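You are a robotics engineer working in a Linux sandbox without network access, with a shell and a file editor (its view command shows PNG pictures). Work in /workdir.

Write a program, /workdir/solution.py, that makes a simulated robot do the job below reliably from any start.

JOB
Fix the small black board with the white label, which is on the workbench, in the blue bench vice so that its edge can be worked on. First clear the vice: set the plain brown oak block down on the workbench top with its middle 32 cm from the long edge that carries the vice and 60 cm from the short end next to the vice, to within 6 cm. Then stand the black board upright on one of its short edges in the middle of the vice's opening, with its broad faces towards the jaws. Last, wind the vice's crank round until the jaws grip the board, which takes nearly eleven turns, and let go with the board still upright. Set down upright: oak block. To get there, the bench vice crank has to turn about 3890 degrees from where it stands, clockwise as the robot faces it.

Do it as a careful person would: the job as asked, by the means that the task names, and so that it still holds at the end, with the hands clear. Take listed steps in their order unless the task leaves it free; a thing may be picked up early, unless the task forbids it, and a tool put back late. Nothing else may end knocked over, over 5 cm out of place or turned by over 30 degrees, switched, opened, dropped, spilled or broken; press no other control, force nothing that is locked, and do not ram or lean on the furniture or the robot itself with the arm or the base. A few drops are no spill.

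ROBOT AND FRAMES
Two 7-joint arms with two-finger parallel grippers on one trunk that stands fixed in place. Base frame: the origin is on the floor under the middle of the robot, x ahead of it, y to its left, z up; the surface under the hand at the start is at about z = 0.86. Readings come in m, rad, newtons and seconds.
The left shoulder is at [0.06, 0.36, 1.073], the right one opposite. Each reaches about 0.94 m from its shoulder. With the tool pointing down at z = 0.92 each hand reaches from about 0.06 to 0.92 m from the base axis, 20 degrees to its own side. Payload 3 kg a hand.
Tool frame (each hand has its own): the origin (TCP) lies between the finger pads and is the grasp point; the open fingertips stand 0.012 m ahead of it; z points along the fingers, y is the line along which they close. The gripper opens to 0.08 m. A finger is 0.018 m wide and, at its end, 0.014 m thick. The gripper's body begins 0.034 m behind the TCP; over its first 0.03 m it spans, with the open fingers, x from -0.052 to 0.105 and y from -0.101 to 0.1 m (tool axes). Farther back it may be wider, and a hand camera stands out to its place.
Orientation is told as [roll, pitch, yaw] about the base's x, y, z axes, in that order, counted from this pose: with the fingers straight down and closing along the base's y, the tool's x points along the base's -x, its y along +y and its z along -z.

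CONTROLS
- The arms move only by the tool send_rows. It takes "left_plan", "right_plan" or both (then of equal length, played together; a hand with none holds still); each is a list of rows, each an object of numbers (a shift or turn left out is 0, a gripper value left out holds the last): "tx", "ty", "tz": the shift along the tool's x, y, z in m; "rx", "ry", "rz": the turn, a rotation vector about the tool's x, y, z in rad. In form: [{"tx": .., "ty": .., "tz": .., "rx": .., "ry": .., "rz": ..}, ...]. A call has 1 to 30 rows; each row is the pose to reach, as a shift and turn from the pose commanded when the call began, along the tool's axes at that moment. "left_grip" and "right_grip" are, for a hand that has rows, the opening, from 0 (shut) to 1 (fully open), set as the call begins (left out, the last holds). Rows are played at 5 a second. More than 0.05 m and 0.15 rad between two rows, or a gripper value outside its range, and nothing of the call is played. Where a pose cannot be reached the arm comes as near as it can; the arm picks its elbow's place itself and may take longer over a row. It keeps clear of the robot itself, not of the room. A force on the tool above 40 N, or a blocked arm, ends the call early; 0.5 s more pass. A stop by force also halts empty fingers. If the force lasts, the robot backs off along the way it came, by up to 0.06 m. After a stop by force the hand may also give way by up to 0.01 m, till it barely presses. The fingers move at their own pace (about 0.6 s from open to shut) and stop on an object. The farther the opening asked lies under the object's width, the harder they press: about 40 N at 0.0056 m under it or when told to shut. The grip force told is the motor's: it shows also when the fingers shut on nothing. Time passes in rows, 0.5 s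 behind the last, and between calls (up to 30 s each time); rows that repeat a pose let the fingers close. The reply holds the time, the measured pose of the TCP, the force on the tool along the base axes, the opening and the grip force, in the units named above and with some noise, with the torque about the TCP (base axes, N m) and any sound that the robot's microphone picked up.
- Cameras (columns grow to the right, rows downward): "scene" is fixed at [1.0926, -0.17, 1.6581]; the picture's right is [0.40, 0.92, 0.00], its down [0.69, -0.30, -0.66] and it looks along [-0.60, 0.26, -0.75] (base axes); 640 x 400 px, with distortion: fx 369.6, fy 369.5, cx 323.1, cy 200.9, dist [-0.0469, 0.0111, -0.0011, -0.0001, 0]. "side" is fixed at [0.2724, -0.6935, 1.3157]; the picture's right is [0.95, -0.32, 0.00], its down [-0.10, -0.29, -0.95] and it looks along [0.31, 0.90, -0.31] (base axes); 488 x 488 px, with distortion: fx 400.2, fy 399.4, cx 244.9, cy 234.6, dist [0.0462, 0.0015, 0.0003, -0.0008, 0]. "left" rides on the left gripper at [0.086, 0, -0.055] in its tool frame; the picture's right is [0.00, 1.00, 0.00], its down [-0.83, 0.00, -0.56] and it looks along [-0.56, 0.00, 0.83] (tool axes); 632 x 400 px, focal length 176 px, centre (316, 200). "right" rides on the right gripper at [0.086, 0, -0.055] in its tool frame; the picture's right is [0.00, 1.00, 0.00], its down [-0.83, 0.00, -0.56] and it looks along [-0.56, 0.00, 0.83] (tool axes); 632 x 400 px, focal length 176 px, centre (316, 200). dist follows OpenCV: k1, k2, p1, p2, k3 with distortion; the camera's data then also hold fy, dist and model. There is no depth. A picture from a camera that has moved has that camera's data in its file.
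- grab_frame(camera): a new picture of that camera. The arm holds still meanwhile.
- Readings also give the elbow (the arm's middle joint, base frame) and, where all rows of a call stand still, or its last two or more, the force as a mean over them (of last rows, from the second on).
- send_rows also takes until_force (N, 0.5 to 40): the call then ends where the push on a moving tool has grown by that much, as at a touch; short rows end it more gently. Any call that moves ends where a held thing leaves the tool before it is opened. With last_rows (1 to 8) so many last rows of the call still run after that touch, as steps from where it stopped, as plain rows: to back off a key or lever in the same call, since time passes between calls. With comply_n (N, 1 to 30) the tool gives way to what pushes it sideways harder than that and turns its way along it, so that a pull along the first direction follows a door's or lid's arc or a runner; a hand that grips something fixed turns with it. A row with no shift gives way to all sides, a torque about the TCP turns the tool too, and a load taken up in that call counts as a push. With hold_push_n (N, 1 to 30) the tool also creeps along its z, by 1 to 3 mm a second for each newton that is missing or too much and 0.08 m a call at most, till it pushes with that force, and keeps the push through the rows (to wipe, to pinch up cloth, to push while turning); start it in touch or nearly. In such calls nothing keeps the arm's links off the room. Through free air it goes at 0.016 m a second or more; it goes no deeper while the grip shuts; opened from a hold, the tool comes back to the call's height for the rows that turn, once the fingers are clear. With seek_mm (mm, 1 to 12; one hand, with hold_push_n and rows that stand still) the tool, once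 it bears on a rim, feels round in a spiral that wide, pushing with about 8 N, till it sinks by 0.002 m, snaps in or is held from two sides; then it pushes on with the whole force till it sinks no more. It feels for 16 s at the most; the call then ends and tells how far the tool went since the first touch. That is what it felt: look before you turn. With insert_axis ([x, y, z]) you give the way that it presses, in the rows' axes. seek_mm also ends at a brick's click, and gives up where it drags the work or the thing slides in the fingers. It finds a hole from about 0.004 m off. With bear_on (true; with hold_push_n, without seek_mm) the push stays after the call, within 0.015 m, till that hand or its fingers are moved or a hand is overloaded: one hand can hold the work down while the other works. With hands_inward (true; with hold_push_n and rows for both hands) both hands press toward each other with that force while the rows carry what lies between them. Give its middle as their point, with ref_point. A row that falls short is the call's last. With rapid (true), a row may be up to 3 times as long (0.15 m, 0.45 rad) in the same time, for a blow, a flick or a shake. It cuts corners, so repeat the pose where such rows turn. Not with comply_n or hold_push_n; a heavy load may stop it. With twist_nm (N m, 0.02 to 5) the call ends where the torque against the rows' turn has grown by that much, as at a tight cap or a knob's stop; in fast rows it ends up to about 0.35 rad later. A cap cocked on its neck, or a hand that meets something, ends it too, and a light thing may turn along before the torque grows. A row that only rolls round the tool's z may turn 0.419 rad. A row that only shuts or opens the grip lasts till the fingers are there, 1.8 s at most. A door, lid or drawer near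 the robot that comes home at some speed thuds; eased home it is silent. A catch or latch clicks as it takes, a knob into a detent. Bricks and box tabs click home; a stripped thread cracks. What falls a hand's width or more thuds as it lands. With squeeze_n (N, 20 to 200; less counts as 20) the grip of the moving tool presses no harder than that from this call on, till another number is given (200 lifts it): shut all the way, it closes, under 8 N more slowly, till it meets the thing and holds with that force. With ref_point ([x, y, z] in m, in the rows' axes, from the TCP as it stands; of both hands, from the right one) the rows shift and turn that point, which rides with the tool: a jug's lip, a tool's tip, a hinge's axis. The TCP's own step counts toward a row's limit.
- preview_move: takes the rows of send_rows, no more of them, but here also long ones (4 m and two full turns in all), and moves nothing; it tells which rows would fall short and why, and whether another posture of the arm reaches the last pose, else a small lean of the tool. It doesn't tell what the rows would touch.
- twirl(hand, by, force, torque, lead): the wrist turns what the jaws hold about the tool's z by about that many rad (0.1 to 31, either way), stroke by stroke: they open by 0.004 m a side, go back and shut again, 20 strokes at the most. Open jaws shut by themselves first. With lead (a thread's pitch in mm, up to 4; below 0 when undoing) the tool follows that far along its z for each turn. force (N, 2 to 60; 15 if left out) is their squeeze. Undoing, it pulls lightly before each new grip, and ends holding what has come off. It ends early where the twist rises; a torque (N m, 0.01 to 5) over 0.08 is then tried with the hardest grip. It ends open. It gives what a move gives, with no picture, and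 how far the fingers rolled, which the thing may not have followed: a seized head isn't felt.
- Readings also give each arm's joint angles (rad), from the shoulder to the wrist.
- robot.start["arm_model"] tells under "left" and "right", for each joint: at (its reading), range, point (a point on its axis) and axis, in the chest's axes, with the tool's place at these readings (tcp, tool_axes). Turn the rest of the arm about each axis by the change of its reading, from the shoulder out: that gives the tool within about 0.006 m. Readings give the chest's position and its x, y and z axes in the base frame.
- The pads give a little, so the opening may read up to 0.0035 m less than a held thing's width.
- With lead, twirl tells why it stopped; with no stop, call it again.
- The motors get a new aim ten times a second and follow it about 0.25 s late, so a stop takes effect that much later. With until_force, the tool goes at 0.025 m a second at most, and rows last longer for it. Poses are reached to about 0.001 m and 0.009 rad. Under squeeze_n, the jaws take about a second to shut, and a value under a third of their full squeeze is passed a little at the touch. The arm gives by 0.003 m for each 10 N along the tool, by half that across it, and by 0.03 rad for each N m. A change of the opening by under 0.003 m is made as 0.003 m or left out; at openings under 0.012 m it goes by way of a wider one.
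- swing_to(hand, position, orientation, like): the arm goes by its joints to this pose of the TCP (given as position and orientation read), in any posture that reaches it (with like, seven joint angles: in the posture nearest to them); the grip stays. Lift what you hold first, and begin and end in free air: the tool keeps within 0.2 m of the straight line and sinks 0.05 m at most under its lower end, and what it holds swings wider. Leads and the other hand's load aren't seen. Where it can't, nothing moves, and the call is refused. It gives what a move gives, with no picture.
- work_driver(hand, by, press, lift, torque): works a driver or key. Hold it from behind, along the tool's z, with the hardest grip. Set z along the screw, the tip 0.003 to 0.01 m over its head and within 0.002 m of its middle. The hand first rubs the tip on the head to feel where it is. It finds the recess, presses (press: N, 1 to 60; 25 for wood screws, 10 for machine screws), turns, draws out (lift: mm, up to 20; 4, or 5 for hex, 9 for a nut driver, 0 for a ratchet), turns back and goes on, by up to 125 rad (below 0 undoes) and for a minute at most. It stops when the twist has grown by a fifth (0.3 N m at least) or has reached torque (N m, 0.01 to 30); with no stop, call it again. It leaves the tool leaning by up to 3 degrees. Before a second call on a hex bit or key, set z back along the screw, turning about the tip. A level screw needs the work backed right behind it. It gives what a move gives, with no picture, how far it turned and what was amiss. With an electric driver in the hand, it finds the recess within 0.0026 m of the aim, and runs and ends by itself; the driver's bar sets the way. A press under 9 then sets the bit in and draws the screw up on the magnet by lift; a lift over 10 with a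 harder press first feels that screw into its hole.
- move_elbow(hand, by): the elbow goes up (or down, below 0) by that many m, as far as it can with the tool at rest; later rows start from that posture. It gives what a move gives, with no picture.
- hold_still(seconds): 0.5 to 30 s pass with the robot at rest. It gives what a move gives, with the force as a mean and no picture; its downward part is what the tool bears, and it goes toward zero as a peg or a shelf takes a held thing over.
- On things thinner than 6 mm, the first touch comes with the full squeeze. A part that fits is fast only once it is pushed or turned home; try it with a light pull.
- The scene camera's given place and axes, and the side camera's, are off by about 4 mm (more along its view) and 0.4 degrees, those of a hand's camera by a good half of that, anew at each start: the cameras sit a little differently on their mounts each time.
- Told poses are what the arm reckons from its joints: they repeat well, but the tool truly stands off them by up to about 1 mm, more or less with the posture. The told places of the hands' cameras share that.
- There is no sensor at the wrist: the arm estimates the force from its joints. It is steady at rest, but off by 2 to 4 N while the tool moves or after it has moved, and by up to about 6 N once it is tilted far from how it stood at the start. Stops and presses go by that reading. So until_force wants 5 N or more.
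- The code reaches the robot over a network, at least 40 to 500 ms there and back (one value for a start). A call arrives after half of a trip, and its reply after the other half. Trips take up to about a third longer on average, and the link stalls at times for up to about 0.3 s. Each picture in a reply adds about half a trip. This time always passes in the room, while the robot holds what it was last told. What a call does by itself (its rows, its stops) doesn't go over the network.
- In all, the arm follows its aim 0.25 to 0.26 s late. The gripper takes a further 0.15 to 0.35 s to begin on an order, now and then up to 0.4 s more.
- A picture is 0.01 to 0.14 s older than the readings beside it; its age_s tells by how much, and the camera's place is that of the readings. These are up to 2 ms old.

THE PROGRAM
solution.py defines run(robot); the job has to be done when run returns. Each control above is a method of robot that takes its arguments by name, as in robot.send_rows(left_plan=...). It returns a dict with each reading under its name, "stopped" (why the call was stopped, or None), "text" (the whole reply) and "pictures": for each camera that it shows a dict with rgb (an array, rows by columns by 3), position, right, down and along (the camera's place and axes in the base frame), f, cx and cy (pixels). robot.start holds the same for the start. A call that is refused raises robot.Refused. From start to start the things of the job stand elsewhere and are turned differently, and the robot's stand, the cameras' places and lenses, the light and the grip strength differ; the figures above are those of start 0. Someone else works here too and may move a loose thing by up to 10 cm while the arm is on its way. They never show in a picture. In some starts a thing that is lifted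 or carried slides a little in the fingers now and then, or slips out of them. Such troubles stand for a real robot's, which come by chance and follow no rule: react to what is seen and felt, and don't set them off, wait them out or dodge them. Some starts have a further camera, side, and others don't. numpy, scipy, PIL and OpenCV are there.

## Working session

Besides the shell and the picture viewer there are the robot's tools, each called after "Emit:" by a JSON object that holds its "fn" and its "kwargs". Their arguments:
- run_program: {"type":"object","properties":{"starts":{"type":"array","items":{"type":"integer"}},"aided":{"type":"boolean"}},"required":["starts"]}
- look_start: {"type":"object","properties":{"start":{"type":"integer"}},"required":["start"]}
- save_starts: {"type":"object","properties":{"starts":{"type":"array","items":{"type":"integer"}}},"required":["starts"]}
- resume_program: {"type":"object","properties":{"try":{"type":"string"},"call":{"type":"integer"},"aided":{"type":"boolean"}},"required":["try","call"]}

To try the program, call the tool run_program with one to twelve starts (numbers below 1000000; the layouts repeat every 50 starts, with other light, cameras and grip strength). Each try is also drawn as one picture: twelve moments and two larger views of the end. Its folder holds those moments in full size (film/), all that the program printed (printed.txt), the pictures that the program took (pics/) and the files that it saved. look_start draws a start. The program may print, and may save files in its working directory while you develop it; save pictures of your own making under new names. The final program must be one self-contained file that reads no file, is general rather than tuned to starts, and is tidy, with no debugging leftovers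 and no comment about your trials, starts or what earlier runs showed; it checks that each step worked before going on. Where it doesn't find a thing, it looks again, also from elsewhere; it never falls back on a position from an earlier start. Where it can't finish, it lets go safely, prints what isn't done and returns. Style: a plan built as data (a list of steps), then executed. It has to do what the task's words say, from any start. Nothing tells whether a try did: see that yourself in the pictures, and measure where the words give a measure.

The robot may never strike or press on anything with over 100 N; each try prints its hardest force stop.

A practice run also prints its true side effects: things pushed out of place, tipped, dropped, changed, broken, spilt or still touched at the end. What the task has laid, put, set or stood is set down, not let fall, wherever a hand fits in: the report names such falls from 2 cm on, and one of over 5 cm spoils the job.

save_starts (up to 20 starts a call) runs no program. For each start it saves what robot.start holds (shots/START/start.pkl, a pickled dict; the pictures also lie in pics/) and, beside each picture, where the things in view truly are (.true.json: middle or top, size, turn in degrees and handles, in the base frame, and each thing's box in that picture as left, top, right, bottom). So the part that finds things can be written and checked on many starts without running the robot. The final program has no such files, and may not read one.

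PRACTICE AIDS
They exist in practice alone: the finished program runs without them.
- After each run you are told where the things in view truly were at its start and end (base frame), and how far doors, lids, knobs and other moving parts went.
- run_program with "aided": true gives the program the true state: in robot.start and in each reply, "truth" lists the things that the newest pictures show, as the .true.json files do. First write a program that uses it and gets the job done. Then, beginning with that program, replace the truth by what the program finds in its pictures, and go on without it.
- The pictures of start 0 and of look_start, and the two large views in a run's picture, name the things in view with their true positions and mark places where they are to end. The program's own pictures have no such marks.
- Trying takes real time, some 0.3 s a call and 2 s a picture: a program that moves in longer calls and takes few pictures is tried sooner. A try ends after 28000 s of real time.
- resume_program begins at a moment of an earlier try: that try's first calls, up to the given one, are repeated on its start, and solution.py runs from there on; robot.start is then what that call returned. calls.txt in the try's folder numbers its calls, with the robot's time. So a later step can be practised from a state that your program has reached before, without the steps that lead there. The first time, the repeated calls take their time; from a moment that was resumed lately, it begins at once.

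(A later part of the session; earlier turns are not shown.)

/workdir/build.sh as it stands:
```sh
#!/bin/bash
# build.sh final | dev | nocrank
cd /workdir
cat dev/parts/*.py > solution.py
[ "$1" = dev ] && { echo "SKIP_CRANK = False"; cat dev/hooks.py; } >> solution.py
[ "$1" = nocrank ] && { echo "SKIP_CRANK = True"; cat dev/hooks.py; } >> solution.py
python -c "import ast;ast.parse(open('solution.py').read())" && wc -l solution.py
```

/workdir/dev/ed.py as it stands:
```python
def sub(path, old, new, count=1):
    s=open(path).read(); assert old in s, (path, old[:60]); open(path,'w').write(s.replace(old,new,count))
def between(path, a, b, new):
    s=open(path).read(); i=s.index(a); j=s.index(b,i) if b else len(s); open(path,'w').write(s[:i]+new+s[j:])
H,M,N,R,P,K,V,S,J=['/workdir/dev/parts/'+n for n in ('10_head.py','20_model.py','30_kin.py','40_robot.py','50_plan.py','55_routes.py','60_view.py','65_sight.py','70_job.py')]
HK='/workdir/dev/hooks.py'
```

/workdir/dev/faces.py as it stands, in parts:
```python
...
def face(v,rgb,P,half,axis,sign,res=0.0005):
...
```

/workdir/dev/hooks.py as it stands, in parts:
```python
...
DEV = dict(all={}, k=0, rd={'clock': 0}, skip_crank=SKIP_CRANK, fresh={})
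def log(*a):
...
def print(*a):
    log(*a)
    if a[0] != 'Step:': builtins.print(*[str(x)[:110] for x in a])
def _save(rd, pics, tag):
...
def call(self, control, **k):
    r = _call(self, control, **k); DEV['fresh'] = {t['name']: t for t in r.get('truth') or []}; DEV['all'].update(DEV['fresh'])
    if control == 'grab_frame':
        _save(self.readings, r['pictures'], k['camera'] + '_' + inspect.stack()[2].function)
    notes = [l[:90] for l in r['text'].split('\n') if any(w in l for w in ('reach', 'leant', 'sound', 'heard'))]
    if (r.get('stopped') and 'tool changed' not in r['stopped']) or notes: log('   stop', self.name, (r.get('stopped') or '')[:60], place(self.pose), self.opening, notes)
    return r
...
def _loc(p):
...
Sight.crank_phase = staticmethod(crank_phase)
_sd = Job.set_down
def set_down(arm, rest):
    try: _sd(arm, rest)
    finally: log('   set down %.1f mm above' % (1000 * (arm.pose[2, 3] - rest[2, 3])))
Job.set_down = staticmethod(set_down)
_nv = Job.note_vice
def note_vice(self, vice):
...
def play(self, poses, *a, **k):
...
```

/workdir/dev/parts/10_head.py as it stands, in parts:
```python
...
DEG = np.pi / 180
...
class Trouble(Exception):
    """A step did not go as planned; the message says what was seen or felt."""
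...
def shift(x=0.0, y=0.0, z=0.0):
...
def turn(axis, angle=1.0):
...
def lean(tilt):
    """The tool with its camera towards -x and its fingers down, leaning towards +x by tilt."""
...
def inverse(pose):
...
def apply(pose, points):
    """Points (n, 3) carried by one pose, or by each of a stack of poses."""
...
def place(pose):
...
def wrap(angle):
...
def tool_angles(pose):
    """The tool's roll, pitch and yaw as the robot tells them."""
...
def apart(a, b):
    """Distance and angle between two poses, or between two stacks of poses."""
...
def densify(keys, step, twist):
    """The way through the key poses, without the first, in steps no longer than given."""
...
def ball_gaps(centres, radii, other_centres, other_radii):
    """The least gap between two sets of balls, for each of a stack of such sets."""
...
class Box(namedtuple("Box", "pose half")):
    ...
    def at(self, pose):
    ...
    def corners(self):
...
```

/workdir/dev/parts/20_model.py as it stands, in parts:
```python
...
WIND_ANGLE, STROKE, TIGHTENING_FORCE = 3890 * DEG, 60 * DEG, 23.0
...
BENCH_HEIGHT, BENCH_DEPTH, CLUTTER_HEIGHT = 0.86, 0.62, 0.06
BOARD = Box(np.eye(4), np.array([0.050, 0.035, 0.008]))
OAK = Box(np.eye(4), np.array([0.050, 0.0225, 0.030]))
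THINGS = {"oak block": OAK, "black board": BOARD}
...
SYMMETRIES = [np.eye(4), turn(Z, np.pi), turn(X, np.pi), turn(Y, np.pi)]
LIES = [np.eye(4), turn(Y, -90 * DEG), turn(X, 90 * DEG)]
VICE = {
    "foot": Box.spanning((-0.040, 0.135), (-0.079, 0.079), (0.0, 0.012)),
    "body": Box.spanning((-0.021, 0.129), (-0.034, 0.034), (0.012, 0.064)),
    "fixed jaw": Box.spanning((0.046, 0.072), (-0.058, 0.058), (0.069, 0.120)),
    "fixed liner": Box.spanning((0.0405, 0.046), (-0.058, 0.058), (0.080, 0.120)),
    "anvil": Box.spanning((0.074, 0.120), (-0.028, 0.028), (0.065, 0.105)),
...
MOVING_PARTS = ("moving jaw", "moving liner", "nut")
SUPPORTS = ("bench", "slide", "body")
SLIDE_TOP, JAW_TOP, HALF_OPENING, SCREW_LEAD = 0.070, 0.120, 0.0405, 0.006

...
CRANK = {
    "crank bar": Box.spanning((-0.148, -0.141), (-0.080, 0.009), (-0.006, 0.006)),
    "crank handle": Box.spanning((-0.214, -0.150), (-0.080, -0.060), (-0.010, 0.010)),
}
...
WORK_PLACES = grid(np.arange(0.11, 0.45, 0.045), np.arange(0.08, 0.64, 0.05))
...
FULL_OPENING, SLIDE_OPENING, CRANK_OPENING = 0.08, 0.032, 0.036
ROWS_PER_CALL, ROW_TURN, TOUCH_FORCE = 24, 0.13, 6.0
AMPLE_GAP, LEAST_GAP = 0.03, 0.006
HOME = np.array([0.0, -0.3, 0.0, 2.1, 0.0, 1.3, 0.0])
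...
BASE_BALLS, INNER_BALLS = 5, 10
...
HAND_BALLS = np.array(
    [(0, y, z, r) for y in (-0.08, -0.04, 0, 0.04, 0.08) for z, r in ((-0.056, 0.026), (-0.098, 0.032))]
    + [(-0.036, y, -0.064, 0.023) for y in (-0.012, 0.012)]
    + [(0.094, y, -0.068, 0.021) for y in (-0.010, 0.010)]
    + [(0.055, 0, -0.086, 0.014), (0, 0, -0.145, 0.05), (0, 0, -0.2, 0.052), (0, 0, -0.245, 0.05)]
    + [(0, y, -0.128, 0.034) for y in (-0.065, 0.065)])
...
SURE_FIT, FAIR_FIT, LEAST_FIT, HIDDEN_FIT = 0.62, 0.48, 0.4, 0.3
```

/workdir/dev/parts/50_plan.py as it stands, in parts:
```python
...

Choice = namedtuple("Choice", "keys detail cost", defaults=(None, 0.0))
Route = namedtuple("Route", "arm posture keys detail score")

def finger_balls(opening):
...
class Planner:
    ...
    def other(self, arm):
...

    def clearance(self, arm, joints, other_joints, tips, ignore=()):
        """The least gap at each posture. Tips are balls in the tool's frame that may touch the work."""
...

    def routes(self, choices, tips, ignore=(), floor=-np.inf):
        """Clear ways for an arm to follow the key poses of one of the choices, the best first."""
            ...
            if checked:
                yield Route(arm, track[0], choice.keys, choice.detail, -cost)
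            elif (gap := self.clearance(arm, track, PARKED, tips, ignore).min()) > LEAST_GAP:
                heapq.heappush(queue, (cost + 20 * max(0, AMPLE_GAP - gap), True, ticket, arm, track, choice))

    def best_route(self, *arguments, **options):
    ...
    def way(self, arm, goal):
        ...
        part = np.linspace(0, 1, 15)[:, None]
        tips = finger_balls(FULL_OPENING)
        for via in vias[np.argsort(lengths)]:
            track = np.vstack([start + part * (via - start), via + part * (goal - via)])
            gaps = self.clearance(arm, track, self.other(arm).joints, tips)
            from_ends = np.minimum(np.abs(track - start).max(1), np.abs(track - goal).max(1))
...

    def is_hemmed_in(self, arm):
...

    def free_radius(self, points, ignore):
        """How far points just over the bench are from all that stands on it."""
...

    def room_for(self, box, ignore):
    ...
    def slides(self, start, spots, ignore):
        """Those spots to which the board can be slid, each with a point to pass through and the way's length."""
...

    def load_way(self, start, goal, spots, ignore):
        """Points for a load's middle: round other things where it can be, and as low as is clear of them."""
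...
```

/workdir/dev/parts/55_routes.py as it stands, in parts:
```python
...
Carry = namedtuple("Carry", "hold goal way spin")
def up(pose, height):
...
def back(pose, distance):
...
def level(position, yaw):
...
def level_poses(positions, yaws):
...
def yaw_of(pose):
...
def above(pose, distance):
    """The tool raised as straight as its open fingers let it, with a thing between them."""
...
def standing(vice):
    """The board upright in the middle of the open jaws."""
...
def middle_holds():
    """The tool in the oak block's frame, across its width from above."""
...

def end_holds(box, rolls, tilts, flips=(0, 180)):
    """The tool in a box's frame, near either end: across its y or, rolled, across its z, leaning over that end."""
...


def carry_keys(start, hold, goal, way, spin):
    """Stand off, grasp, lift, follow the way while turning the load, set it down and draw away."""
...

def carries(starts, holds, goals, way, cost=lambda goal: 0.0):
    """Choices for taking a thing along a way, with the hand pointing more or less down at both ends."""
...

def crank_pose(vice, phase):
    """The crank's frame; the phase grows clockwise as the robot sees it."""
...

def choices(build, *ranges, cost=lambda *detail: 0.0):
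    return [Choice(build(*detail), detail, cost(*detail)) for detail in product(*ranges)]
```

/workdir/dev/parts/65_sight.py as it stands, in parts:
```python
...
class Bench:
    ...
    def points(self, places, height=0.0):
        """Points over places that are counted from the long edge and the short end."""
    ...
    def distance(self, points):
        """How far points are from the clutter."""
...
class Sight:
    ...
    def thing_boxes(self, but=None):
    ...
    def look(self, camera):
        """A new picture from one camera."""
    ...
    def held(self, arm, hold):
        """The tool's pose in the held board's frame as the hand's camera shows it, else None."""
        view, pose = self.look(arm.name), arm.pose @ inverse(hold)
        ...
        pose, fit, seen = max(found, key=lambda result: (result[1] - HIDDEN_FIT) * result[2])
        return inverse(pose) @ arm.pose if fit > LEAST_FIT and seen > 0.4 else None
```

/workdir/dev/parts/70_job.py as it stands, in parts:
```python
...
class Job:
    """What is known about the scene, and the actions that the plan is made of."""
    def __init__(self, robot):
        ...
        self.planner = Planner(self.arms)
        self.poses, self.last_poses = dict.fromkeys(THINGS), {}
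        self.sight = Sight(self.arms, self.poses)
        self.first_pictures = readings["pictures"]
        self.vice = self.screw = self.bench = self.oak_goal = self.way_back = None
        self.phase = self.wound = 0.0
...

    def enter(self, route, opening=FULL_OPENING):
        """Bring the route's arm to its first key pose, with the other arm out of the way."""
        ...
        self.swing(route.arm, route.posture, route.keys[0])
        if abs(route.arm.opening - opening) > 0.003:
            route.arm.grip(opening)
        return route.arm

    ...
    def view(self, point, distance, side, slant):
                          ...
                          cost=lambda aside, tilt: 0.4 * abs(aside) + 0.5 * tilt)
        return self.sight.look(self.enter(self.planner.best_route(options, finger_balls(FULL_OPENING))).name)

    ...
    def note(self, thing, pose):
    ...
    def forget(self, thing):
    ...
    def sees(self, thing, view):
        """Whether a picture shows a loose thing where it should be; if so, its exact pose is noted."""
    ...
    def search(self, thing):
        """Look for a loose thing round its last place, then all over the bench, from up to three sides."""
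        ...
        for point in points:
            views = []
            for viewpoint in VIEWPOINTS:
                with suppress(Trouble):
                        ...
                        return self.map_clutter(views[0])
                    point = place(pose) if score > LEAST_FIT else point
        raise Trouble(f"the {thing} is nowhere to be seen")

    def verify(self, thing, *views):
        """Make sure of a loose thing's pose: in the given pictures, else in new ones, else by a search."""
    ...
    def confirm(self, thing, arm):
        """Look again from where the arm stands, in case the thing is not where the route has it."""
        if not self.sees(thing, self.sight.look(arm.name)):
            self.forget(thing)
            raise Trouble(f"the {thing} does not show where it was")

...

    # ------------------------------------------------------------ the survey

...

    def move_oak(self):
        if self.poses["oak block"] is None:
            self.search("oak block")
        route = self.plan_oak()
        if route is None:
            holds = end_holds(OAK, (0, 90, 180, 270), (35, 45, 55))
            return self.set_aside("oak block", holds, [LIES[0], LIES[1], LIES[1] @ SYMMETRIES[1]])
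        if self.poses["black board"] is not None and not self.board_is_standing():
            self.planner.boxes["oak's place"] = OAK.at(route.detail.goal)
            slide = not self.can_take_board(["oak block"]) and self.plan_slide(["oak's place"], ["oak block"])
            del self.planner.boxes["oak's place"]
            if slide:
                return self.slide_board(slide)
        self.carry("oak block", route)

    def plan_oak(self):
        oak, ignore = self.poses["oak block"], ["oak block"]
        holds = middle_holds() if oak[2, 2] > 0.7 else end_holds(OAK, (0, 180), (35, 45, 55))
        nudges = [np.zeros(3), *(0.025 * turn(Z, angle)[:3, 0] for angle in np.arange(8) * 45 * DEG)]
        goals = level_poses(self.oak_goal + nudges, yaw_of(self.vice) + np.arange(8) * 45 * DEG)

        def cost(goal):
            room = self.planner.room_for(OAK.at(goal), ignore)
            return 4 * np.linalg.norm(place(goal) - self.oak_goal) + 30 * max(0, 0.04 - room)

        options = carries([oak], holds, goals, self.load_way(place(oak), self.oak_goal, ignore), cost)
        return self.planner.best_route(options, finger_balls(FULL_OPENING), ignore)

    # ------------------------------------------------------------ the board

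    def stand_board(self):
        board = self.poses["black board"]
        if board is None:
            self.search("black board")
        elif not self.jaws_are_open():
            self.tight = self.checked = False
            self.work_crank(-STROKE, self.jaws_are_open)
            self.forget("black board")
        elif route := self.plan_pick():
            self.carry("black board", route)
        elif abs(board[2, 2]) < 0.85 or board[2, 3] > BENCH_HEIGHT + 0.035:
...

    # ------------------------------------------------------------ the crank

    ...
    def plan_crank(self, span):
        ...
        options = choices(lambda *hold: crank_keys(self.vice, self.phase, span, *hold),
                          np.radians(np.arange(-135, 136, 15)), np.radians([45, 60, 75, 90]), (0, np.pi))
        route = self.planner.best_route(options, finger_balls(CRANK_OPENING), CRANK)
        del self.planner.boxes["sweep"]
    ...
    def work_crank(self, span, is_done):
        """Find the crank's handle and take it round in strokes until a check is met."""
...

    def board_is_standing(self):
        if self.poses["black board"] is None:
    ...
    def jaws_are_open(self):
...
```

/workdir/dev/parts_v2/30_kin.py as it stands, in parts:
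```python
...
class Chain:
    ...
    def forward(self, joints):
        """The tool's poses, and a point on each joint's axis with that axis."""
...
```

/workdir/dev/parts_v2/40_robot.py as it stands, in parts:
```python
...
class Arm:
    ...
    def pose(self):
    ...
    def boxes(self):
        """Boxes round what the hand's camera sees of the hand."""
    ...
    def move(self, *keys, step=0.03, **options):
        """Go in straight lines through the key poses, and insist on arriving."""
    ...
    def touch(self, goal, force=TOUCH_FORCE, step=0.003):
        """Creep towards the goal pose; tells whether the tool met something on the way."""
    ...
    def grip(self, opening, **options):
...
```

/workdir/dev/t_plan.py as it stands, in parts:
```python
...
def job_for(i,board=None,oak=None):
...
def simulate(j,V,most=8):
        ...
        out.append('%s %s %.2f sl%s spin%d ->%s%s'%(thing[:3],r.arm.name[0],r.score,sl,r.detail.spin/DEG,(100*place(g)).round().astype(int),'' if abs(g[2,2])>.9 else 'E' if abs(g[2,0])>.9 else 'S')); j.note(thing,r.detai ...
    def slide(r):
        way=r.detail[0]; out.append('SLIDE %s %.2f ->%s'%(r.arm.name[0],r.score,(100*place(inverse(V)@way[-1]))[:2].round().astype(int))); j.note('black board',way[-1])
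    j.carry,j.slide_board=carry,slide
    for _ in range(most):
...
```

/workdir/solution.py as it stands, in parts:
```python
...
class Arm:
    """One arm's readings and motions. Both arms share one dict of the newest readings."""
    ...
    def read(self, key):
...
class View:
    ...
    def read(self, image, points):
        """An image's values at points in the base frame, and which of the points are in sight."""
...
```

View /workdir/v/a.png

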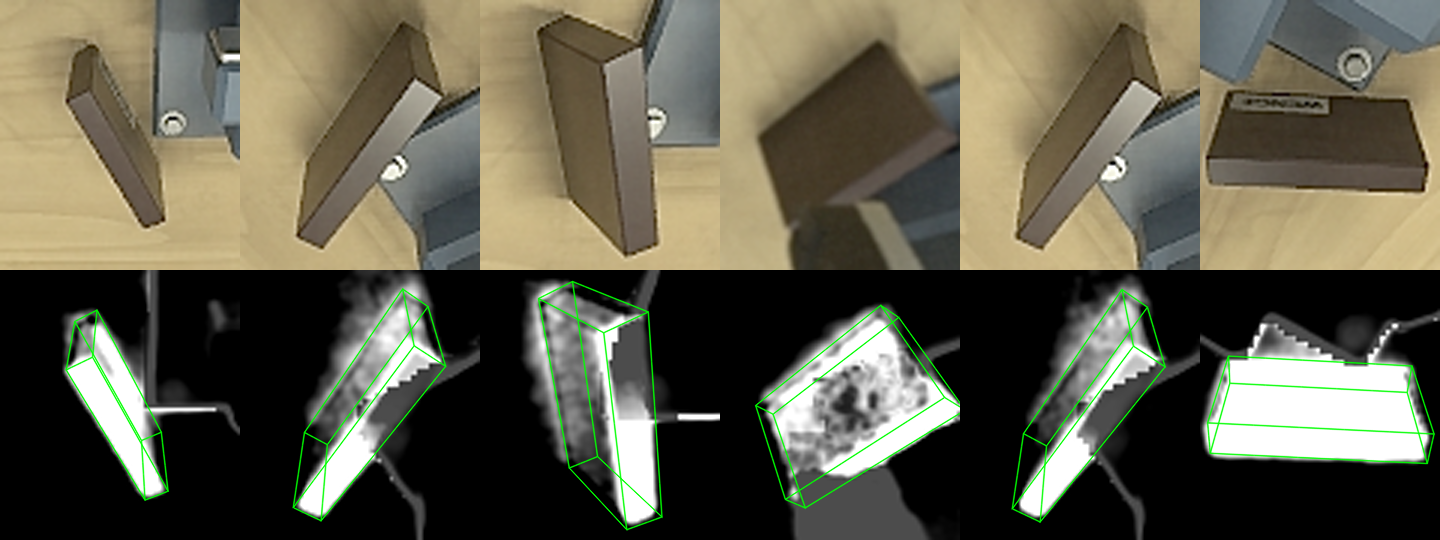

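```bash
cd /workdir && cat > /tmp/e.py <<'EOF'
import sys; sys.path.insert(0,'/workdir/dev')
from ed import *
# ---- planner: per-choice opening, hand gaps
sub(P,'''Choice = namedtuple("Choice", "keys detail cost", defaults=(None, 0.0))
Route = namedtuple("Route", "arm posture keys detail score")''','''Choice = namedtuple("Choice", "keys detail cost opening")
Route = namedtuple("Route", "arm posture keys detail score opening")''')
between(P,'    def clearance(self','    def routes(','''    def gaps(self, centres, radii, ignore):
        """The least gap to the room, for each of a stack of sets of balls."""
        return np.min([(box.distance(centres) - radii).min(1) for name, box in self.boxes.items() if name not in ignore], 0)

    def finger_gaps(self, tools, opening, ignore):
        """The same for the fingers at some poses; they may pass low over the bench and the vice."""
        balls = finger_balls(opening)
        centres, least = apply(tools, balls[:, :3]), np.inf
        for name, box in self.boxes.items():
            if name not in ignore:
                gaps, raised = (box.distance(centres + rise * Z) - balls[:, 3] for rise in (0, 0.01))
                over = (name in (*VICE, "bench")) & (gaps > 0.002) & (raised > gaps + 0.009)
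                least = np.minimum(least, np.where(over, np.inf, gaps).min(1))
        return least

    def hand_gap(self, tool, opening, ignore):
        return min(self.gaps(apply(tool[None], HAND_BALLS[:, :3]), HAND_BALLS[:, 3], ignore)[0],
                   self.finger_gaps(tool[None], opening, ignore)[0])

    def clearance(self, arm, joints, other_joints, opening, ignore=()):
        """The least gap of an arm at each posture: to the other arm, to its own base and to the room."""
        centres, radii = arm.chain.balls(joints)
        moving, base = slice(0, -BASE_BALLS), slice(-BASE_BALLS, None)
        other_centres, other_radii = self.other(arm).chain.balls(other_joints[None])
        return np.min([ball_gaps(centres[:, moving], radii[moving], other_centres, other_radii),
                       ball_gaps(centres[:, :-INNER_BALLS], radii[:-INNER_BALLS], centres[:, base], radii[base]),
                       self.gaps(centres[:, moving], radii[moving], ignore),
                       self.finger_gaps(arm.chain.forward(joints)[0], opening, ignore)], 0)

''')
sub(P,'def routes(self, choices, tips, ignore=()','def routes(self, choices, ignore=()')
sub(P,'choice.detail, -cost)','choice.detail, -cost, choice.opening)')
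sub(P,'PARKED, tips, ignore)','PARKED, choice.opening, ignore)')
sub(P,'''        tips = finger_balls(FULL_OPENING)
        for via''','''        for via''')
sub(P,'self.other(arm).joints, tips)','self.other(arm).joints, FULL_OPENING)')
sub(P,'''    def free_radius(self''','''    def can_rise(self, box, ignore):
        """Whether a box can be lifted straight up."""
        return self.free_radius(box.corners()[:, None] + np.arange(0.01, 0.1, 0.005)[:, None] * Z, ignore).min() > -0.004

    def free_radius(self''')
sub(M,'SUPPORTS = ("bench", "slide", "body")\n','')
# ---- routes
between(K,'def end_holds(','def carry_keys','''def end_holds(box, rolls, tilts, flips=(0, 180), insets=(0.015,)):
    """The tool in a box's frame, near either end: across its y or, rolled, across its z, leaning over that end."""
    holds = []
    for end, roll, tilt, flip, inset in product(SYMMETRIES[:2], rolls, tilts, flips, insets):
        side = max(box.half[1 if roll % 180 else 2] - 0.02, 0.008) if abs(tilt) < 60 else 0
        holds.append(end @ turn(X, roll * DEG) @ shift(box.half[0] - inset, 0, side)
                     @ lean(-tilt * DEG) @ turn(Z, flip * DEG))
    return holds


def width_in(hold, box):
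    return 2 * np.abs(hold[:3, 1]) @ box.half


def opening_for(hold, box):
    return min(width_in(hold, box) + 0.03, FULL_OPENING)


def slant(tool):
    return np.arccos(np.clip(-tool[2, 2], -1, 1))


def top_of(box):
    """The middle of a box's uppermost face."""
    axis = np.abs(box.pose[2, :3]).argmax()
    return place(box.pose) + box.pose[:3, axis] * np.copysign(box.half[axis], box.pose[2, axis])


''')
between(K,'def carries(','def crank_pose','''def carries(box, holds, goals, way, cost=lambda goal: 0.0):
    """Choices for taking a box along a way, with the hand pointing more or less down at both ends."""
    options = []
    for hold, (goal, extra) in product(holds, zip(goals, map(cost, goals))):
        grasp, rest = box.pose @ hold, goal @ hold
        if max(slant(grasp), slant(rest)) < STEEPEST_SLANT and abs(rest[2, 1]) < 0.3:
            spin = wrap(tool_angles(rest)[2] - tool_angles(grasp)[2])
            for spin in [spin, spin - np.copysign(2 * np.pi, spin)][:1 + (abs(spin) > 100 * DEG)]:
                carry, effort = Carry(hold, goal, way, spin), slant(grasp) + slant(rest) + abs(spin)
                options.append(Choice(carry_keys(box.pose, *carry), carry, extra + 0.04 * effort, opening_for(hold, box)))
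    return options


def slide_keys(top, stations, facing, tilt, short):
    """Stand off, set the fingertips on a thing's top, take it through the stations and lift off."""
    tip = 0.012 * np.cos(tilt) + 0.009 * abs(np.sin(tilt))
    hold = turn(Z, facing) @ shift(-short * np.sign(tilt), 0, tip) @ lean(tilt)
    keys = [up(station, top[2] - station[2, 3]) @ hold for station in (level(top, yaw_of(stations[0])), *stations)]
    return [back(keys[0], 0.07), *keys, up(keys[-1], 0.10)]


def slide_choices(top, stations, opening):
    return choices(lambda *detail: slide_keys(top, *detail), [stations], np.arange(18) * 20 * DEG,
                   np.radians([-45, -36, -27, -15, 0, 15, 25]), (0, 0.02)[:1 + (opening > 0)], opening=opening,
                   cost=lambda stations, facing, tilt, short: 0.2 * abs(tilt) + 3 * short)


''')
between(K,'def choices(',None,'''def choices(build, *ranges, cost=lambda *detail: 0.0, opening=FULL_OPENING):
    return [Choice(build(*detail), detail, cost(*detail), opening) for detail in product(*ranges)]
''')
sub(M,'AMPLE_GAP, LEAST_GAP = 0.03, 0.006','AMPLE_GAP, LEAST_GAP, STEEPEST_SLANT = 0.03, 0.006, 62 * DEG')
# ---- job
sub(J,'self.oak_goal = self.way_back = None','self.oak_goal = None')
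sub(J,'def enter(self, route, opening=FULL_OPENING):','def enter(self, route):')
sub(J,'''        if abs(route.arm.opening - opening) > 0.003:
            route.arm.grip(opening)
''','''        if route.arm.opening < FULL_OPENING - 0.003:
            route.arm.grip(FULL_OPENING)
''')
sub(J,'best_route(options, finger_balls(FULL_OPENING))).name','best_route(options)).name')
between(J,'    def load_way(self','    # ------------------------------------------------------------ the survey','''    def box(self, thing):
        return THINGS[thing].at(self.poses[thing])

    def load_way(self, start, goal, ignore):
        return self.planner.load_way(start, goal, self.bench.points(WORK_PLACES, 0.01), ignore)

    def free_holds(self, thing):
        """All kinds of holds on a thing in any attitude for which the hand has room, the roomiest first."""
        box = self.box(thing)
        holds = end_holds(box, (0, 90, 180, 270), (-20, 0, 20, 35, 45, 55, 70, 90), insets=(0.015, 0.03, 0.05))
        holds = [hold for hold in holds if slant(box.pose @ hold) < STEEPEST_SLANT and abs((box.pose @ hold)[2, 1]) < 0.7]
        gaps = np.array([self.planner.hand_gap(box.pose @ hold, opening_for(hold, box), [thing]) for hold in holds])
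        return [holds[index] for index in np.argsort(-gaps) if gaps[index] > LEAST_GAP and self.planner.can_rise(box, [thing])]

    def carry(self, thing, route):
        """Take a thing up, carry it along the route and set it down; if that fails, take it back."""
        arm, carry = self.enter(route), route.detail
        self.confirm(thing, arm)
        box = self.box(thing)
        _, grasp, *way, _, _ = carry_keys(box.pose, *carry)
        self.forget(thing)
        self.take(arm, thing, grasp, route.opening, width_in(carry.hold, box))
        hold, width = inverse(box.pose) @ arm.pose, arm.opening
        try:
            arm.move(way[0], step=0.015)
            arm.move(*way[1:], step=0.025)
            self.set_down(arm, thing, carry, hold)
        except Trouble:
            if arm.opening > width - 0.005:
                nearest = apart(np.array(way), arm.pose)[0].argmin()
                if not arm.play(densify([arm.aim, *way[nearest::-1]], 0.02, ROW_TURN)):
                    arm.touch(up(grasp, -0.02), step=0.005)
            self.note(thing, arm.pose @ inverse(hold))
            self.forget(thing)
            raise
        self.note(thing, carry.goal)
        arm.grip(route.opening)
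        arm.move(up(arm.aim, 0.002), above(back(arm.aim, 0.035), 0.07), step=0.015)
        self.verify(thing, self.sight.look(arm.name))

    @staticmethod
    def take(arm, thing, grasp, opening, width):
        """Come down round a thing by feel and shut the fingers."""
        on_bench = grasp[2, 3] < BENCH_HEIGHT + 0.02
        arm.move(above(grasp, 0.065), opening=opening)
        met = arm.touch(above(grasp, 0.01), 10.0, 0.005) or arm.touch(above(grasp, -0.012 * on_bench))
        if met != on_bench or arm.pose[2, 3] > grasp[2, 3] + 0.008:
            raise Trouble(f"the fingers did not come down freely round the {thing}")
        if on_bench:
            arm.move(up(arm.aim, 0.001))
        arm.grip(0.0)
        if abs(arm.opening - width) > 0.005:
            raise Trouble(f"the fingers shut to {arm.opening * 1000:.0f} mm instead of on the {thing}")

    def set_down(self, arm, thing, carry, hold):
        """Lower a load until it is felt to stand. The board topples easily, so its seat in the fingers is measured."""
        width, is_board = arm.opening, thing == "black board"
        for _ in range(3):
            hold = self.sight.held(arm, hold) if is_board else hold
            rest = carry.goal @ hold
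            if self.planner.hand_gap(rest, width, [thing]) < 0:
                raise Trouble(f"the {thing} has slid too far in the fingers")
            arm.move(up(rest, carry.way[-1, 2] - carry.goal[2, 3]))
            touched = arm.touch(up(rest, 0.035), step=0.005) or arm.touch(up(rest, -0.02))
            if arm.opening < width - 0.005:
                raise Trouble(f"the {thing} slipped out")
            if touched and arm.pose[2, 3] < rest[2, 3] + (0.006 if is_board else 0.04):
                return
            arm.move(up(rest, carry.way[-1, 2] - carry.goal[2, 3]), step=0.015)
        raise Trouble(f"the {thing} was not felt to stand at the right height")

    def let_go(self):
        """After trouble: open the fingers and draw away."""
        for arm in self.arms:
            arm.aim = arm.pose
            if arm.opening < 0.01:
                arm.play(densify([arm.aim, up(arm.aim, 0.04)], 0.015, ROW_TURN))
            if arm.opening < FULL_OPENING - 0.003:
                arm.grip(min(arm.opening + 0.03, FULL_OPENING))
            if self.planner.is_hemmed_in(arm):
                arm.play(densify([arm.aim, above(back(arm.aim, 0.01), 0.07)], 0.015, ROW_TURN))
            arm.aim = arm.pose

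    def set_aside(self, thing, lies):
        """Take a thing to a free place: carry it, to rest in the first of some lies that can be reached, or drag it."""
        box, spots, holds = self.box(thing), self.bench.points(WORK_PLACES, 0.01), self.free_holds(thing)
        room = np.min([self.planner.free_radius(spots, [thing]),
                       *(other.distance(spots) / 2 for other in self.sight.thing_boxes(but=thing))], 0)
        nearby = spots[np.argsort(np.linalg.norm(spots - place(box.pose), axis=1) - 5 * np.minimum(room, 0.11))[:12:3]]
        for lie in lies:
            fitting = [hold for hold in holds if slant(lie @ hold) < STEEPEST_SLANT][:24]
            options = []
            for spot in nearby:
                middle = [*spot[:2], BENCH_HEIGHT + np.abs(lie[2, :3]) @ box.half]
                goals = level_poses([middle], np.radians(np.arange(0, 360, 60))) @ lie
                options += carries(box, fitting, goals, self.load_way(place(box.pose), spot, [thing]))
            if route := self.planner.best_route(options, [thing]):
                return self.carry(thing, route)
        top = top_of(box)
        ways = [way for way in self.planner.slides(np.array([*top[:2], spots[0, 2]]), spots, [thing]) if way[2] > 0.07]
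        options = [choice for via, goal, _ in sorted(ways, key=lambda way: way[2])[:6]
                   for choice in slide_choices(top, [shift(*via), shift(*goal)], 0.0)]
        if route := self.planner.best_route(options, [thing]):
            return self.slide(thing, route)
        self.forget(thing)
        raise Trouble(f"no arm has a clear way to the {thing}")

    def slide(self, thing, route):
        """Draw a thing over the bench with the fingertips."""
        arm = self.enter(route)
        self.confirm(thing, arm)
        _, contact, *stations, _ = slide_keys(top_of(self.box(thing)), *route.detail)
        self.forget(thing)
        arm.move(up(contact, 0.04), opening=route.opening)
        if not arm.touch(up(contact, -0.012)):
            raise Trouble(f"the fingertips did not meet the {thing}")
        down = (-Z @ arm.aim[:3, :3]).tolist()
        stations = [up(station, arm.aim[2, 3] - contact[2, 3]) for station in stations]
        stopped = arm.play(densify([arm.aim, *stations], 0.01, 0.07), hold_push_n=8, insert_axis=down)
        arm.aim = arm.pose
        if stopped:
            raise Trouble(f"sliding the {thing} was stopped ({stopped})")
        self.note(thing, stations[-1] @ inverse(contact) @ self.last_poses[thing])
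        arm.move(up(arm.aim, 0.10), step=0.02)
        arm.grip(FULL_OPENING)
        self.verify(thing, self.sight.look(arm.name))

''')
between(J,'    def move_oak(self','    # ------------------------------------------------------------ the crank','''    def move_oak(self):
        if self.poses["oak block"] is None:
            return self.search("oak block")
        route = self.plan_oak()
        if route is None:
            return self.set_aside("oak block", [LIES[0], LIES[1], LIES[1] @ SYMMETRIES[1]])
        if self.board_lies_flat():
            self.planner.boxes["oak's place"] = OAK.at(route.detail.goal)
            slide = not self.can_take_board(["oak block"]) and self.plan_slide(["oak's place"], ["oak block"])
            del self.planner.boxes["oak's place"]
            if slide:
                self.slides_tried += 1
                return self.slide("black board", slide)
        self.carry("oak block", route)

    def plan_oak(self):
        oak, ignore = self.box("oak block"), ["oak block"]
        nudges = [np.zeros(3), *(0.025 * turn(Z, angle)[:3, 0] for angle in np.arange(8) * 45 * DEG)]
        goals = level_poses(self.oak_goal + nudges, yaw_of(self.vice) + np.arange(8) * 45 * DEG)
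        way = self.load_way(place(oak.pose), self.oak_goal, ignore)

        def cost(goal):
            room = self.planner.room_for(OAK.at(goal), ignore)
            return 4 * np.linalg.norm(place(goal) - self.oak_goal) + 30 * max(0, 0.04 - room)

        if oak.pose[2, 2] > 0.9 and (route := self.planner.best_route(carries(oak, middle_holds(), goals, way, cost), ignore)):
            return route
        holds = [hold for hold in self.free_holds("oak block") if slant(hold) < STEEPEST_SLANT and abs(hold[2, 1]) < 0.3]
        return self.planner.best_route(carries(oak, holds[:12], goals, way, cost), ignore)

    # ------------------------------------------------------------ the board

    def stand_board(self):
        if self.poses["black board"] is None:
            self.search("black board")
        elif not self.jaws_are_open():
            self.tight = self.checked = False
            self.forget("black board")
            self.work_crank(-STROKE, self.jaws_are_open)
        elif route := self.plan_pick():
            self.carry("black board", route)
        elif self.board_lies_flat() and (route := self.plan_slide()):
            self.slides_tried += 1
            self.slide("black board", route)
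        elif self.board_lies_flat() and self.can_take_board(["oak block"]):
            self.set_aside("oak block", [LIES[0]])
        else:
            self.slides_tried += 1
            self.set_aside("black board", [LIES[0], SYMMETRIES[2], LIES[1], LIES[1] @ SYMMETRIES[1]])

    def can_take_board(self, absent):
        return bool(self.plan_pick(absent) or self.plan_slide(absent, absent))

    def plan_pick(self, absent=()):
        """A route that stands the board in the vice, as if some boxes were absent."""
        board, ignore = self.box("black board"), ["black board", *absent]
        holds = end_holds(BOARD, (0, 180), (34, 40, 46)) if self.board_lies_flat() else self.free_holds("black board")
        way = self.load_way(place(board.pose), place(self.vice), ignore)
        options = carries(board, holds, standing(self.vice) @ SYMMETRIES, way)
        return self.planner.best_route(options, ignore, floor=-0.33 - 0.15 * self.slides_tried)

    def plan_slide(self, absent=(), absent_later=()):
        """A route that slides the board to where it can be picked up later, as if some boxes were absent."""
        board, ignore, later = self.box("black board"), ["black board", *absent], ["black board", *absent_later]
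        spots, yaw = self.bench.points(WORK_PLACES, BOARD.half[2]), yaw_of(board.pose)
        picks, holds, goals = [], end_holds(BOARD, [0], [40], [0]), standing(self.vice) @ SYMMETRIES[:2]
        for via, spot, length in self.planner.slides(place(board.pose), spots, ignore):
            way = self.load_way(spot, place(self.vice), later)
            for spin in np.radians([-90, -60, -30, 0, 30, 60]):
                stations = [level(via, yaw), level(spot, yaw + spin)]
                if self.planner.room_for(BOARD.at(stations[-1]), later) > 0.03:
                    picks += [pick._replace(detail=stations, cost=pick.cost + 0.7 * length + 0.08 * abs(spin))
                              for pick in carries(BOARD.at(stations[-1]), holds, goals, way)]
        tried = set()
        for pick in self.planner.routes(picks, later, floor=-0.8):
            if id(pick.detail) not in tried and len(tried) < 25:
                tried.add(id(pick.detail))
                options = slide_choices(top_of(board), pick.detail, SLIDE_OPENING)
                if route := self.planner.best_route(options, ignore, floor=-0.65):
                    return route
        return None

''')
sub(J,'''np.radians([45, 60, 75, 90]), (0, np.pi))
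        route = self.planner.best_route(options, finger_balls(CRANK_OPENING), CRANK)''','''np.radians([45, 60, 75, 90]), (0, np.pi),
                          opening=CRANK_OPENING)
        route = self.planner.best_route(options, CRANK)''')
sub(J,'''    def board_is_standing(self):''','''    def board_lies_flat(self):
        board = self.poses["black board"]
        return board is not None and abs(board[2, 2]) > 0.995 and board[2, 3] < BENCH_HEIGHT + BOARD.half[2] + 0.004

    def board_is_standing(self):''')
sub(S,'''as the hand's camera shows it, else None."""''','''as the hand's camera shows it; as before if that is not clear."""''')
sub(S,'fit > LEAST_FIT and seen > 0.4 else None','fit > LEAST_FIT and seen > 0.4 else hold')
# doubted sightings
sub(J,'''        if not self.sees(thing, self.sight.look(arm.name)):
            self.forget(thing)
            raise''','''        doubted = self.doubts.pop(thing, None)
        found_again = doubted is not None and np.linalg.norm(doubted - place(self.poses[thing])) < 0.008
        if not self.sees(thing, self.sight.look(arm.name)) and not found_again:
            self.doubts[thing] = place(self.poses[thing])
            self.forget(thing)
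            raise''')
sub(J,'''in case the thing is not where the route has it."""''','''in case the thing has been moved; if doubted and found there again, it has not."""''')
sub(J,'self.poses, self.last_poses = dict.fromkeys(THINGS), {}','self.poses, self.last_poses, self.doubts = dict.fromkeys(THINGS), {}, {}')
sub(J,'''            views = []
            for viewpoint''','''            views, best = [], LEAST_FIT
            for viewpoint''')
sub(J,'''                    point = place(pose) if score > LEAST_FIT else point
''','''                    if score > best:
                        best, point = score, place(pose)
''')
between(HK,'_sd = Job.set_down','_nv = Job','''_sd = Job.set_down
def set_down(self, arm, thing, carry, hold):
    try: _sd(self, arm, thing, carry, hold)
    finally: log('   set down %.1f mm above' % (1000 * (arm.pose[2, 3] - (carry.goal @ hold)[2, 3])))
Job.set_down = set_down
''')
sub('/workdir/dev/t_plan.py','''    def slide(r):
        way=r.detail[0]; out.append('SLIDE %s %.2f ->%s'%(r.arm.name[0],r.score,(100*place(inverse(V)@way[-1]))[:2].round().astype(int))); j.note('black board',way[-1])
    j.carry,j.slide_board=carry,slide''','''    def slide(thing,r):
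        way=r.detail[0]; out.append('%s %s %.2f ->%s'%('SLIDE' if r.opening else 'DRAG',r.arm.name[0],r.score,(100*place(inverse(V)@way[-1]))[:2].round().astype(int)))
        j.note(thing,up(way[-1],0.86+THINGS[thing].half[2]-way[-1][2,3]))
    j.carry,j.slide=carry,slide''')
EOF
python /tmp/e.py && ./build.sh nocrank && cat > /tmp/b.py <<'EOF'
import sys; sys.path.insert(0,'/workdir/dev')
from t_plan import *
oak=level((0.23,-0.42,0.03),0)
B={'lean in':shift(0.006,-0.003,0.105)@turn(Y,-35*DEG),'lean in2':shift(-0.006,0.003,0.105)@turn(Y,35*DEG),'edge':level((0.126,-0.102,0.035),26*DEG)@LIES[2],
 'edge2':level((0.0,-0.10,0.035),5*DEG)@LIES[2],'end':level((0.05,-0.11,0.05),80*DEG)@LIES[1],'leanout':shift(0.05,-0.085,0.045)@turn(Z,90*DEG)@turn(Y,-55*DEG),
 'foot':shift(0.03,-0.10,0.015)@turn(Z,90*DEG)@turn(Y,-9*DEG),'ontop':level((0.0,0.0,0.128),10*DEG),'flat in':level((0,-0.01,0.078),90*DEG),'edge in':level((0.01,0,0.105),80*DEG)@LIES[2]}
for i in map(int,sys.argv[1:]):
    for n,b in B.items():
        t=time.time(); print(i,n,*simulate(*job_for(i,b,oak),most=4),'%.0fs'%(time.time()-t),flush=True)
EOF
(python /tmp/b.py 6 > /tmp/o1 2>&1 &); python /tmp/b.py 13 > /tmp/o2 2>&1; sleep 5; cat /tmp/o1 /tmp/o2 | cut -c1-190
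```

```text
1640 solution.py
6 lean in True bla l -0.26 sl[20, 35] spin-180 ->[ 0  0 12]E 1s
6 lean in2 True bla l -0.13 sl[10, 45] spin0 ->[ 0  0 12]E 1s
6 edge True DRAG l 0.18 ->[ 11 -20] | bla r -0.41 sl[34, 56] spin-180 ->[ 0  0 12]E 4s
6 edge2 True DRAG l 0.13 ->[  2 -20] | SLIDE r 0.25 ->[  2 -20] | bla r -0.07 sl[34, 56] spin29 ->[ 0  0 12]E 15s
6 end True bla l 0.13 sl[20, 20] spin-80 ->[ 0  0 12]E 1s
6 leanout True bla l 0.13 sl[55, 0] spin29 ->[  7 -20   1] | bla r -0.12 sl[34, 56] spin60 ->[ 0  0 12]E 5s
6 foot True DRAG r -0.15 ->[ 16 -15] | SLIDE l 0.19 ->[  2 -20] | bla r -0.07 sl[34, 56] spin29 ->[ 0  0 12]E 27s
6 ontop True bla l 0.12 sl[0, 0] spin49 ->[24  5  1] | SLIDE l 0.10 ->[ 20 -20] | bla r -0.12 sl[34, 56] spin90 ->[ 0  0 12]E 15s
13 lean in True bla r -0.22 sl[20, 35] spin0 ->[ 0  0 12]E 1s
13 lean in2 True bla r -0.17 sl[20, 35] spin0 ->[ 0  0 12]E 1s
13 edge True bla r -0.31 sl[55, 35] spin63 ->[ 0  0 12]E 0s
13 edge2 True DRAG r 0.10 ->[ 11 -20] | bla r -0.22 sl[34, 56] spin-45 ->[ 0  0 12]E 7s
13 end True bla r 0.11 sl[20, 20] spin99 ->[ 0  0 12]E 0s
13 leanout True bla r 0.02 sl[55, 0] spin74 ->[  7 -20   1] | bla r -0.14 sl[34, 56] spin14 ->[ 0  0 12]E 6s
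13 foot True DRAG r -0.20 ->[  2 -20] | SLIDE r 0.19 ->[  2 -25] | bla r -0.14 sl[34, 56] spin-45 ->[ 0  0 12]E 20s
13 ontop True bla r -0.27 sl[55, 35] spin-9 ->[ 0  0 12]E 1s
13 flat in True DRAG r -0.04 ->[  2 -20] | SLIDE r 0.19 ->[  2 -25] | bla r -0.14 sl[34, 56] spin-45 ->[ 0  0 12]E 21s
13 edge in True DRAG r 0.23 ->[ 16 -15] | SLIDE r 0.24 ->[ 16 -15] | bla r -0.15 sl[34, 56] spin-15 ->[ 0  0 12]E 11s
```

```bash
cd /workdir && cat > /tmp/e.py <<'EOF'
import sys; sys.path.insert(0,'/workdir/dev')
from ed import *
sub(K,'else 2] - 0.02, 0.008)','else 2] - 0.012, 0.008)')
sub(K,'width_in(hold, box) + 0.03, FULL','width_in(hold, box) + 0.026, FULL')
sub(HK,'''    if a[0] != 'Step:': builtins.print(*[str(x)[:110] for x in a])''','''    if a[0] not in ('Step:', 'Trouble:'): builtins.print(*[str(x)[:40] for x in a])''')
sub(HK,"(r.get('stopped') or '')[:60], place(self.pose)","(r.get('stopped') or '')[:60], _loc(place(self.pose))")
EOF
python /tmp/e.py; cat > dev/drops.py <<'EOF'


# ---- development: injected drops
MOST_ATTEMPTS = 40
DEV['left'] = {"oak block": N_OAK, "black board": N_BOARD}
_carry = Job.carry
def carry(self, thing, route):
    DEV.setdefault('rng', np.random.default_rng(SEED + int(1e4 * abs(self.vice[0, 3] + self.vice[1, 3]))))
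    final = np.linalg.norm((place(route.detail.goal) - (self.oak_goal if thing == "oak block" else place(self.vice)))[:2]) < 0.03
    DEV['drop'] = thing if final and DEV['left'][thing] > 0 else None
    return _carry(self, thing, route)
Job.carry = carry
_move = Arm.move
def move(self, *keys, **k):
    thing, j = DEV.get('drop'), DEV['job']
    if not thing or len(keys) < 5: return _move(self, *keys, **k)
    rng = DEV['rng']; DEV['drop'] = None; DEV['left'][thing] -= 1
    path = densify([self.aim, *keys], 0.01, 0.1); d = np.linalg.norm((place(path) - place(j.vice))[:, :2], axis=1)
    if thing == "black board" or d[0] < 0.05:
        n = np.abs(d - rng.uniform(0.0 if thing == "black board" else 0.04, 0.15)).argmin(); _move(self, *path[:n + 1:3], path[n], **k)
    else:
        a = rng.uniform(0, 6.28); P = up(self.aim, 0.04); R = turn([np.cos(a), np.sin(a), 0], rng.uniform(0.5, 0.8))
        self.play(densify([self.aim, P, shift(*place(P)) @ R @ shift(*-place(P)) @ P], 0.02, ROW_TURN))
    self.aim = self.pose; log('DROP', thing, _loc(place(self.pose)))
    self.grip(FULL_OPENING); self.grip(0.0)
    raise Trouble("injected drop")
Arm.move = move
EOF
cat > build.sh <<'EOF'
#!/bin/bash
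# build.sh final | dev | nocrank | drops N_OAK N_BOARD SEED
cd /workdir
cat dev/parts/*.py > solution.py
[ "$1" = dev ] && { echo "SKIP_CRANK = False"; cat dev/hooks.py; } >> solution.py
[ "$1" = nocrank ] && { echo "SKIP_CRANK = True"; cat dev/hooks.py; } >> solution.py
[ "$1" = drops ] && { echo "SKIP_CRANK = True; N_OAK, N_BOARD, SEED = $2, $3, $4"; cat dev/hooks.py dev/drops.py; } >> solution.py
python -c "import ast;ast.parse(open('solution.py').read())" && wc -l solution.py
EOF
./build.sh drops 2 4 1; python -m pyflakes solution.py 2>&1 | head
```

```text
1667 solution.py
python3.13: No module named pyflakes
```

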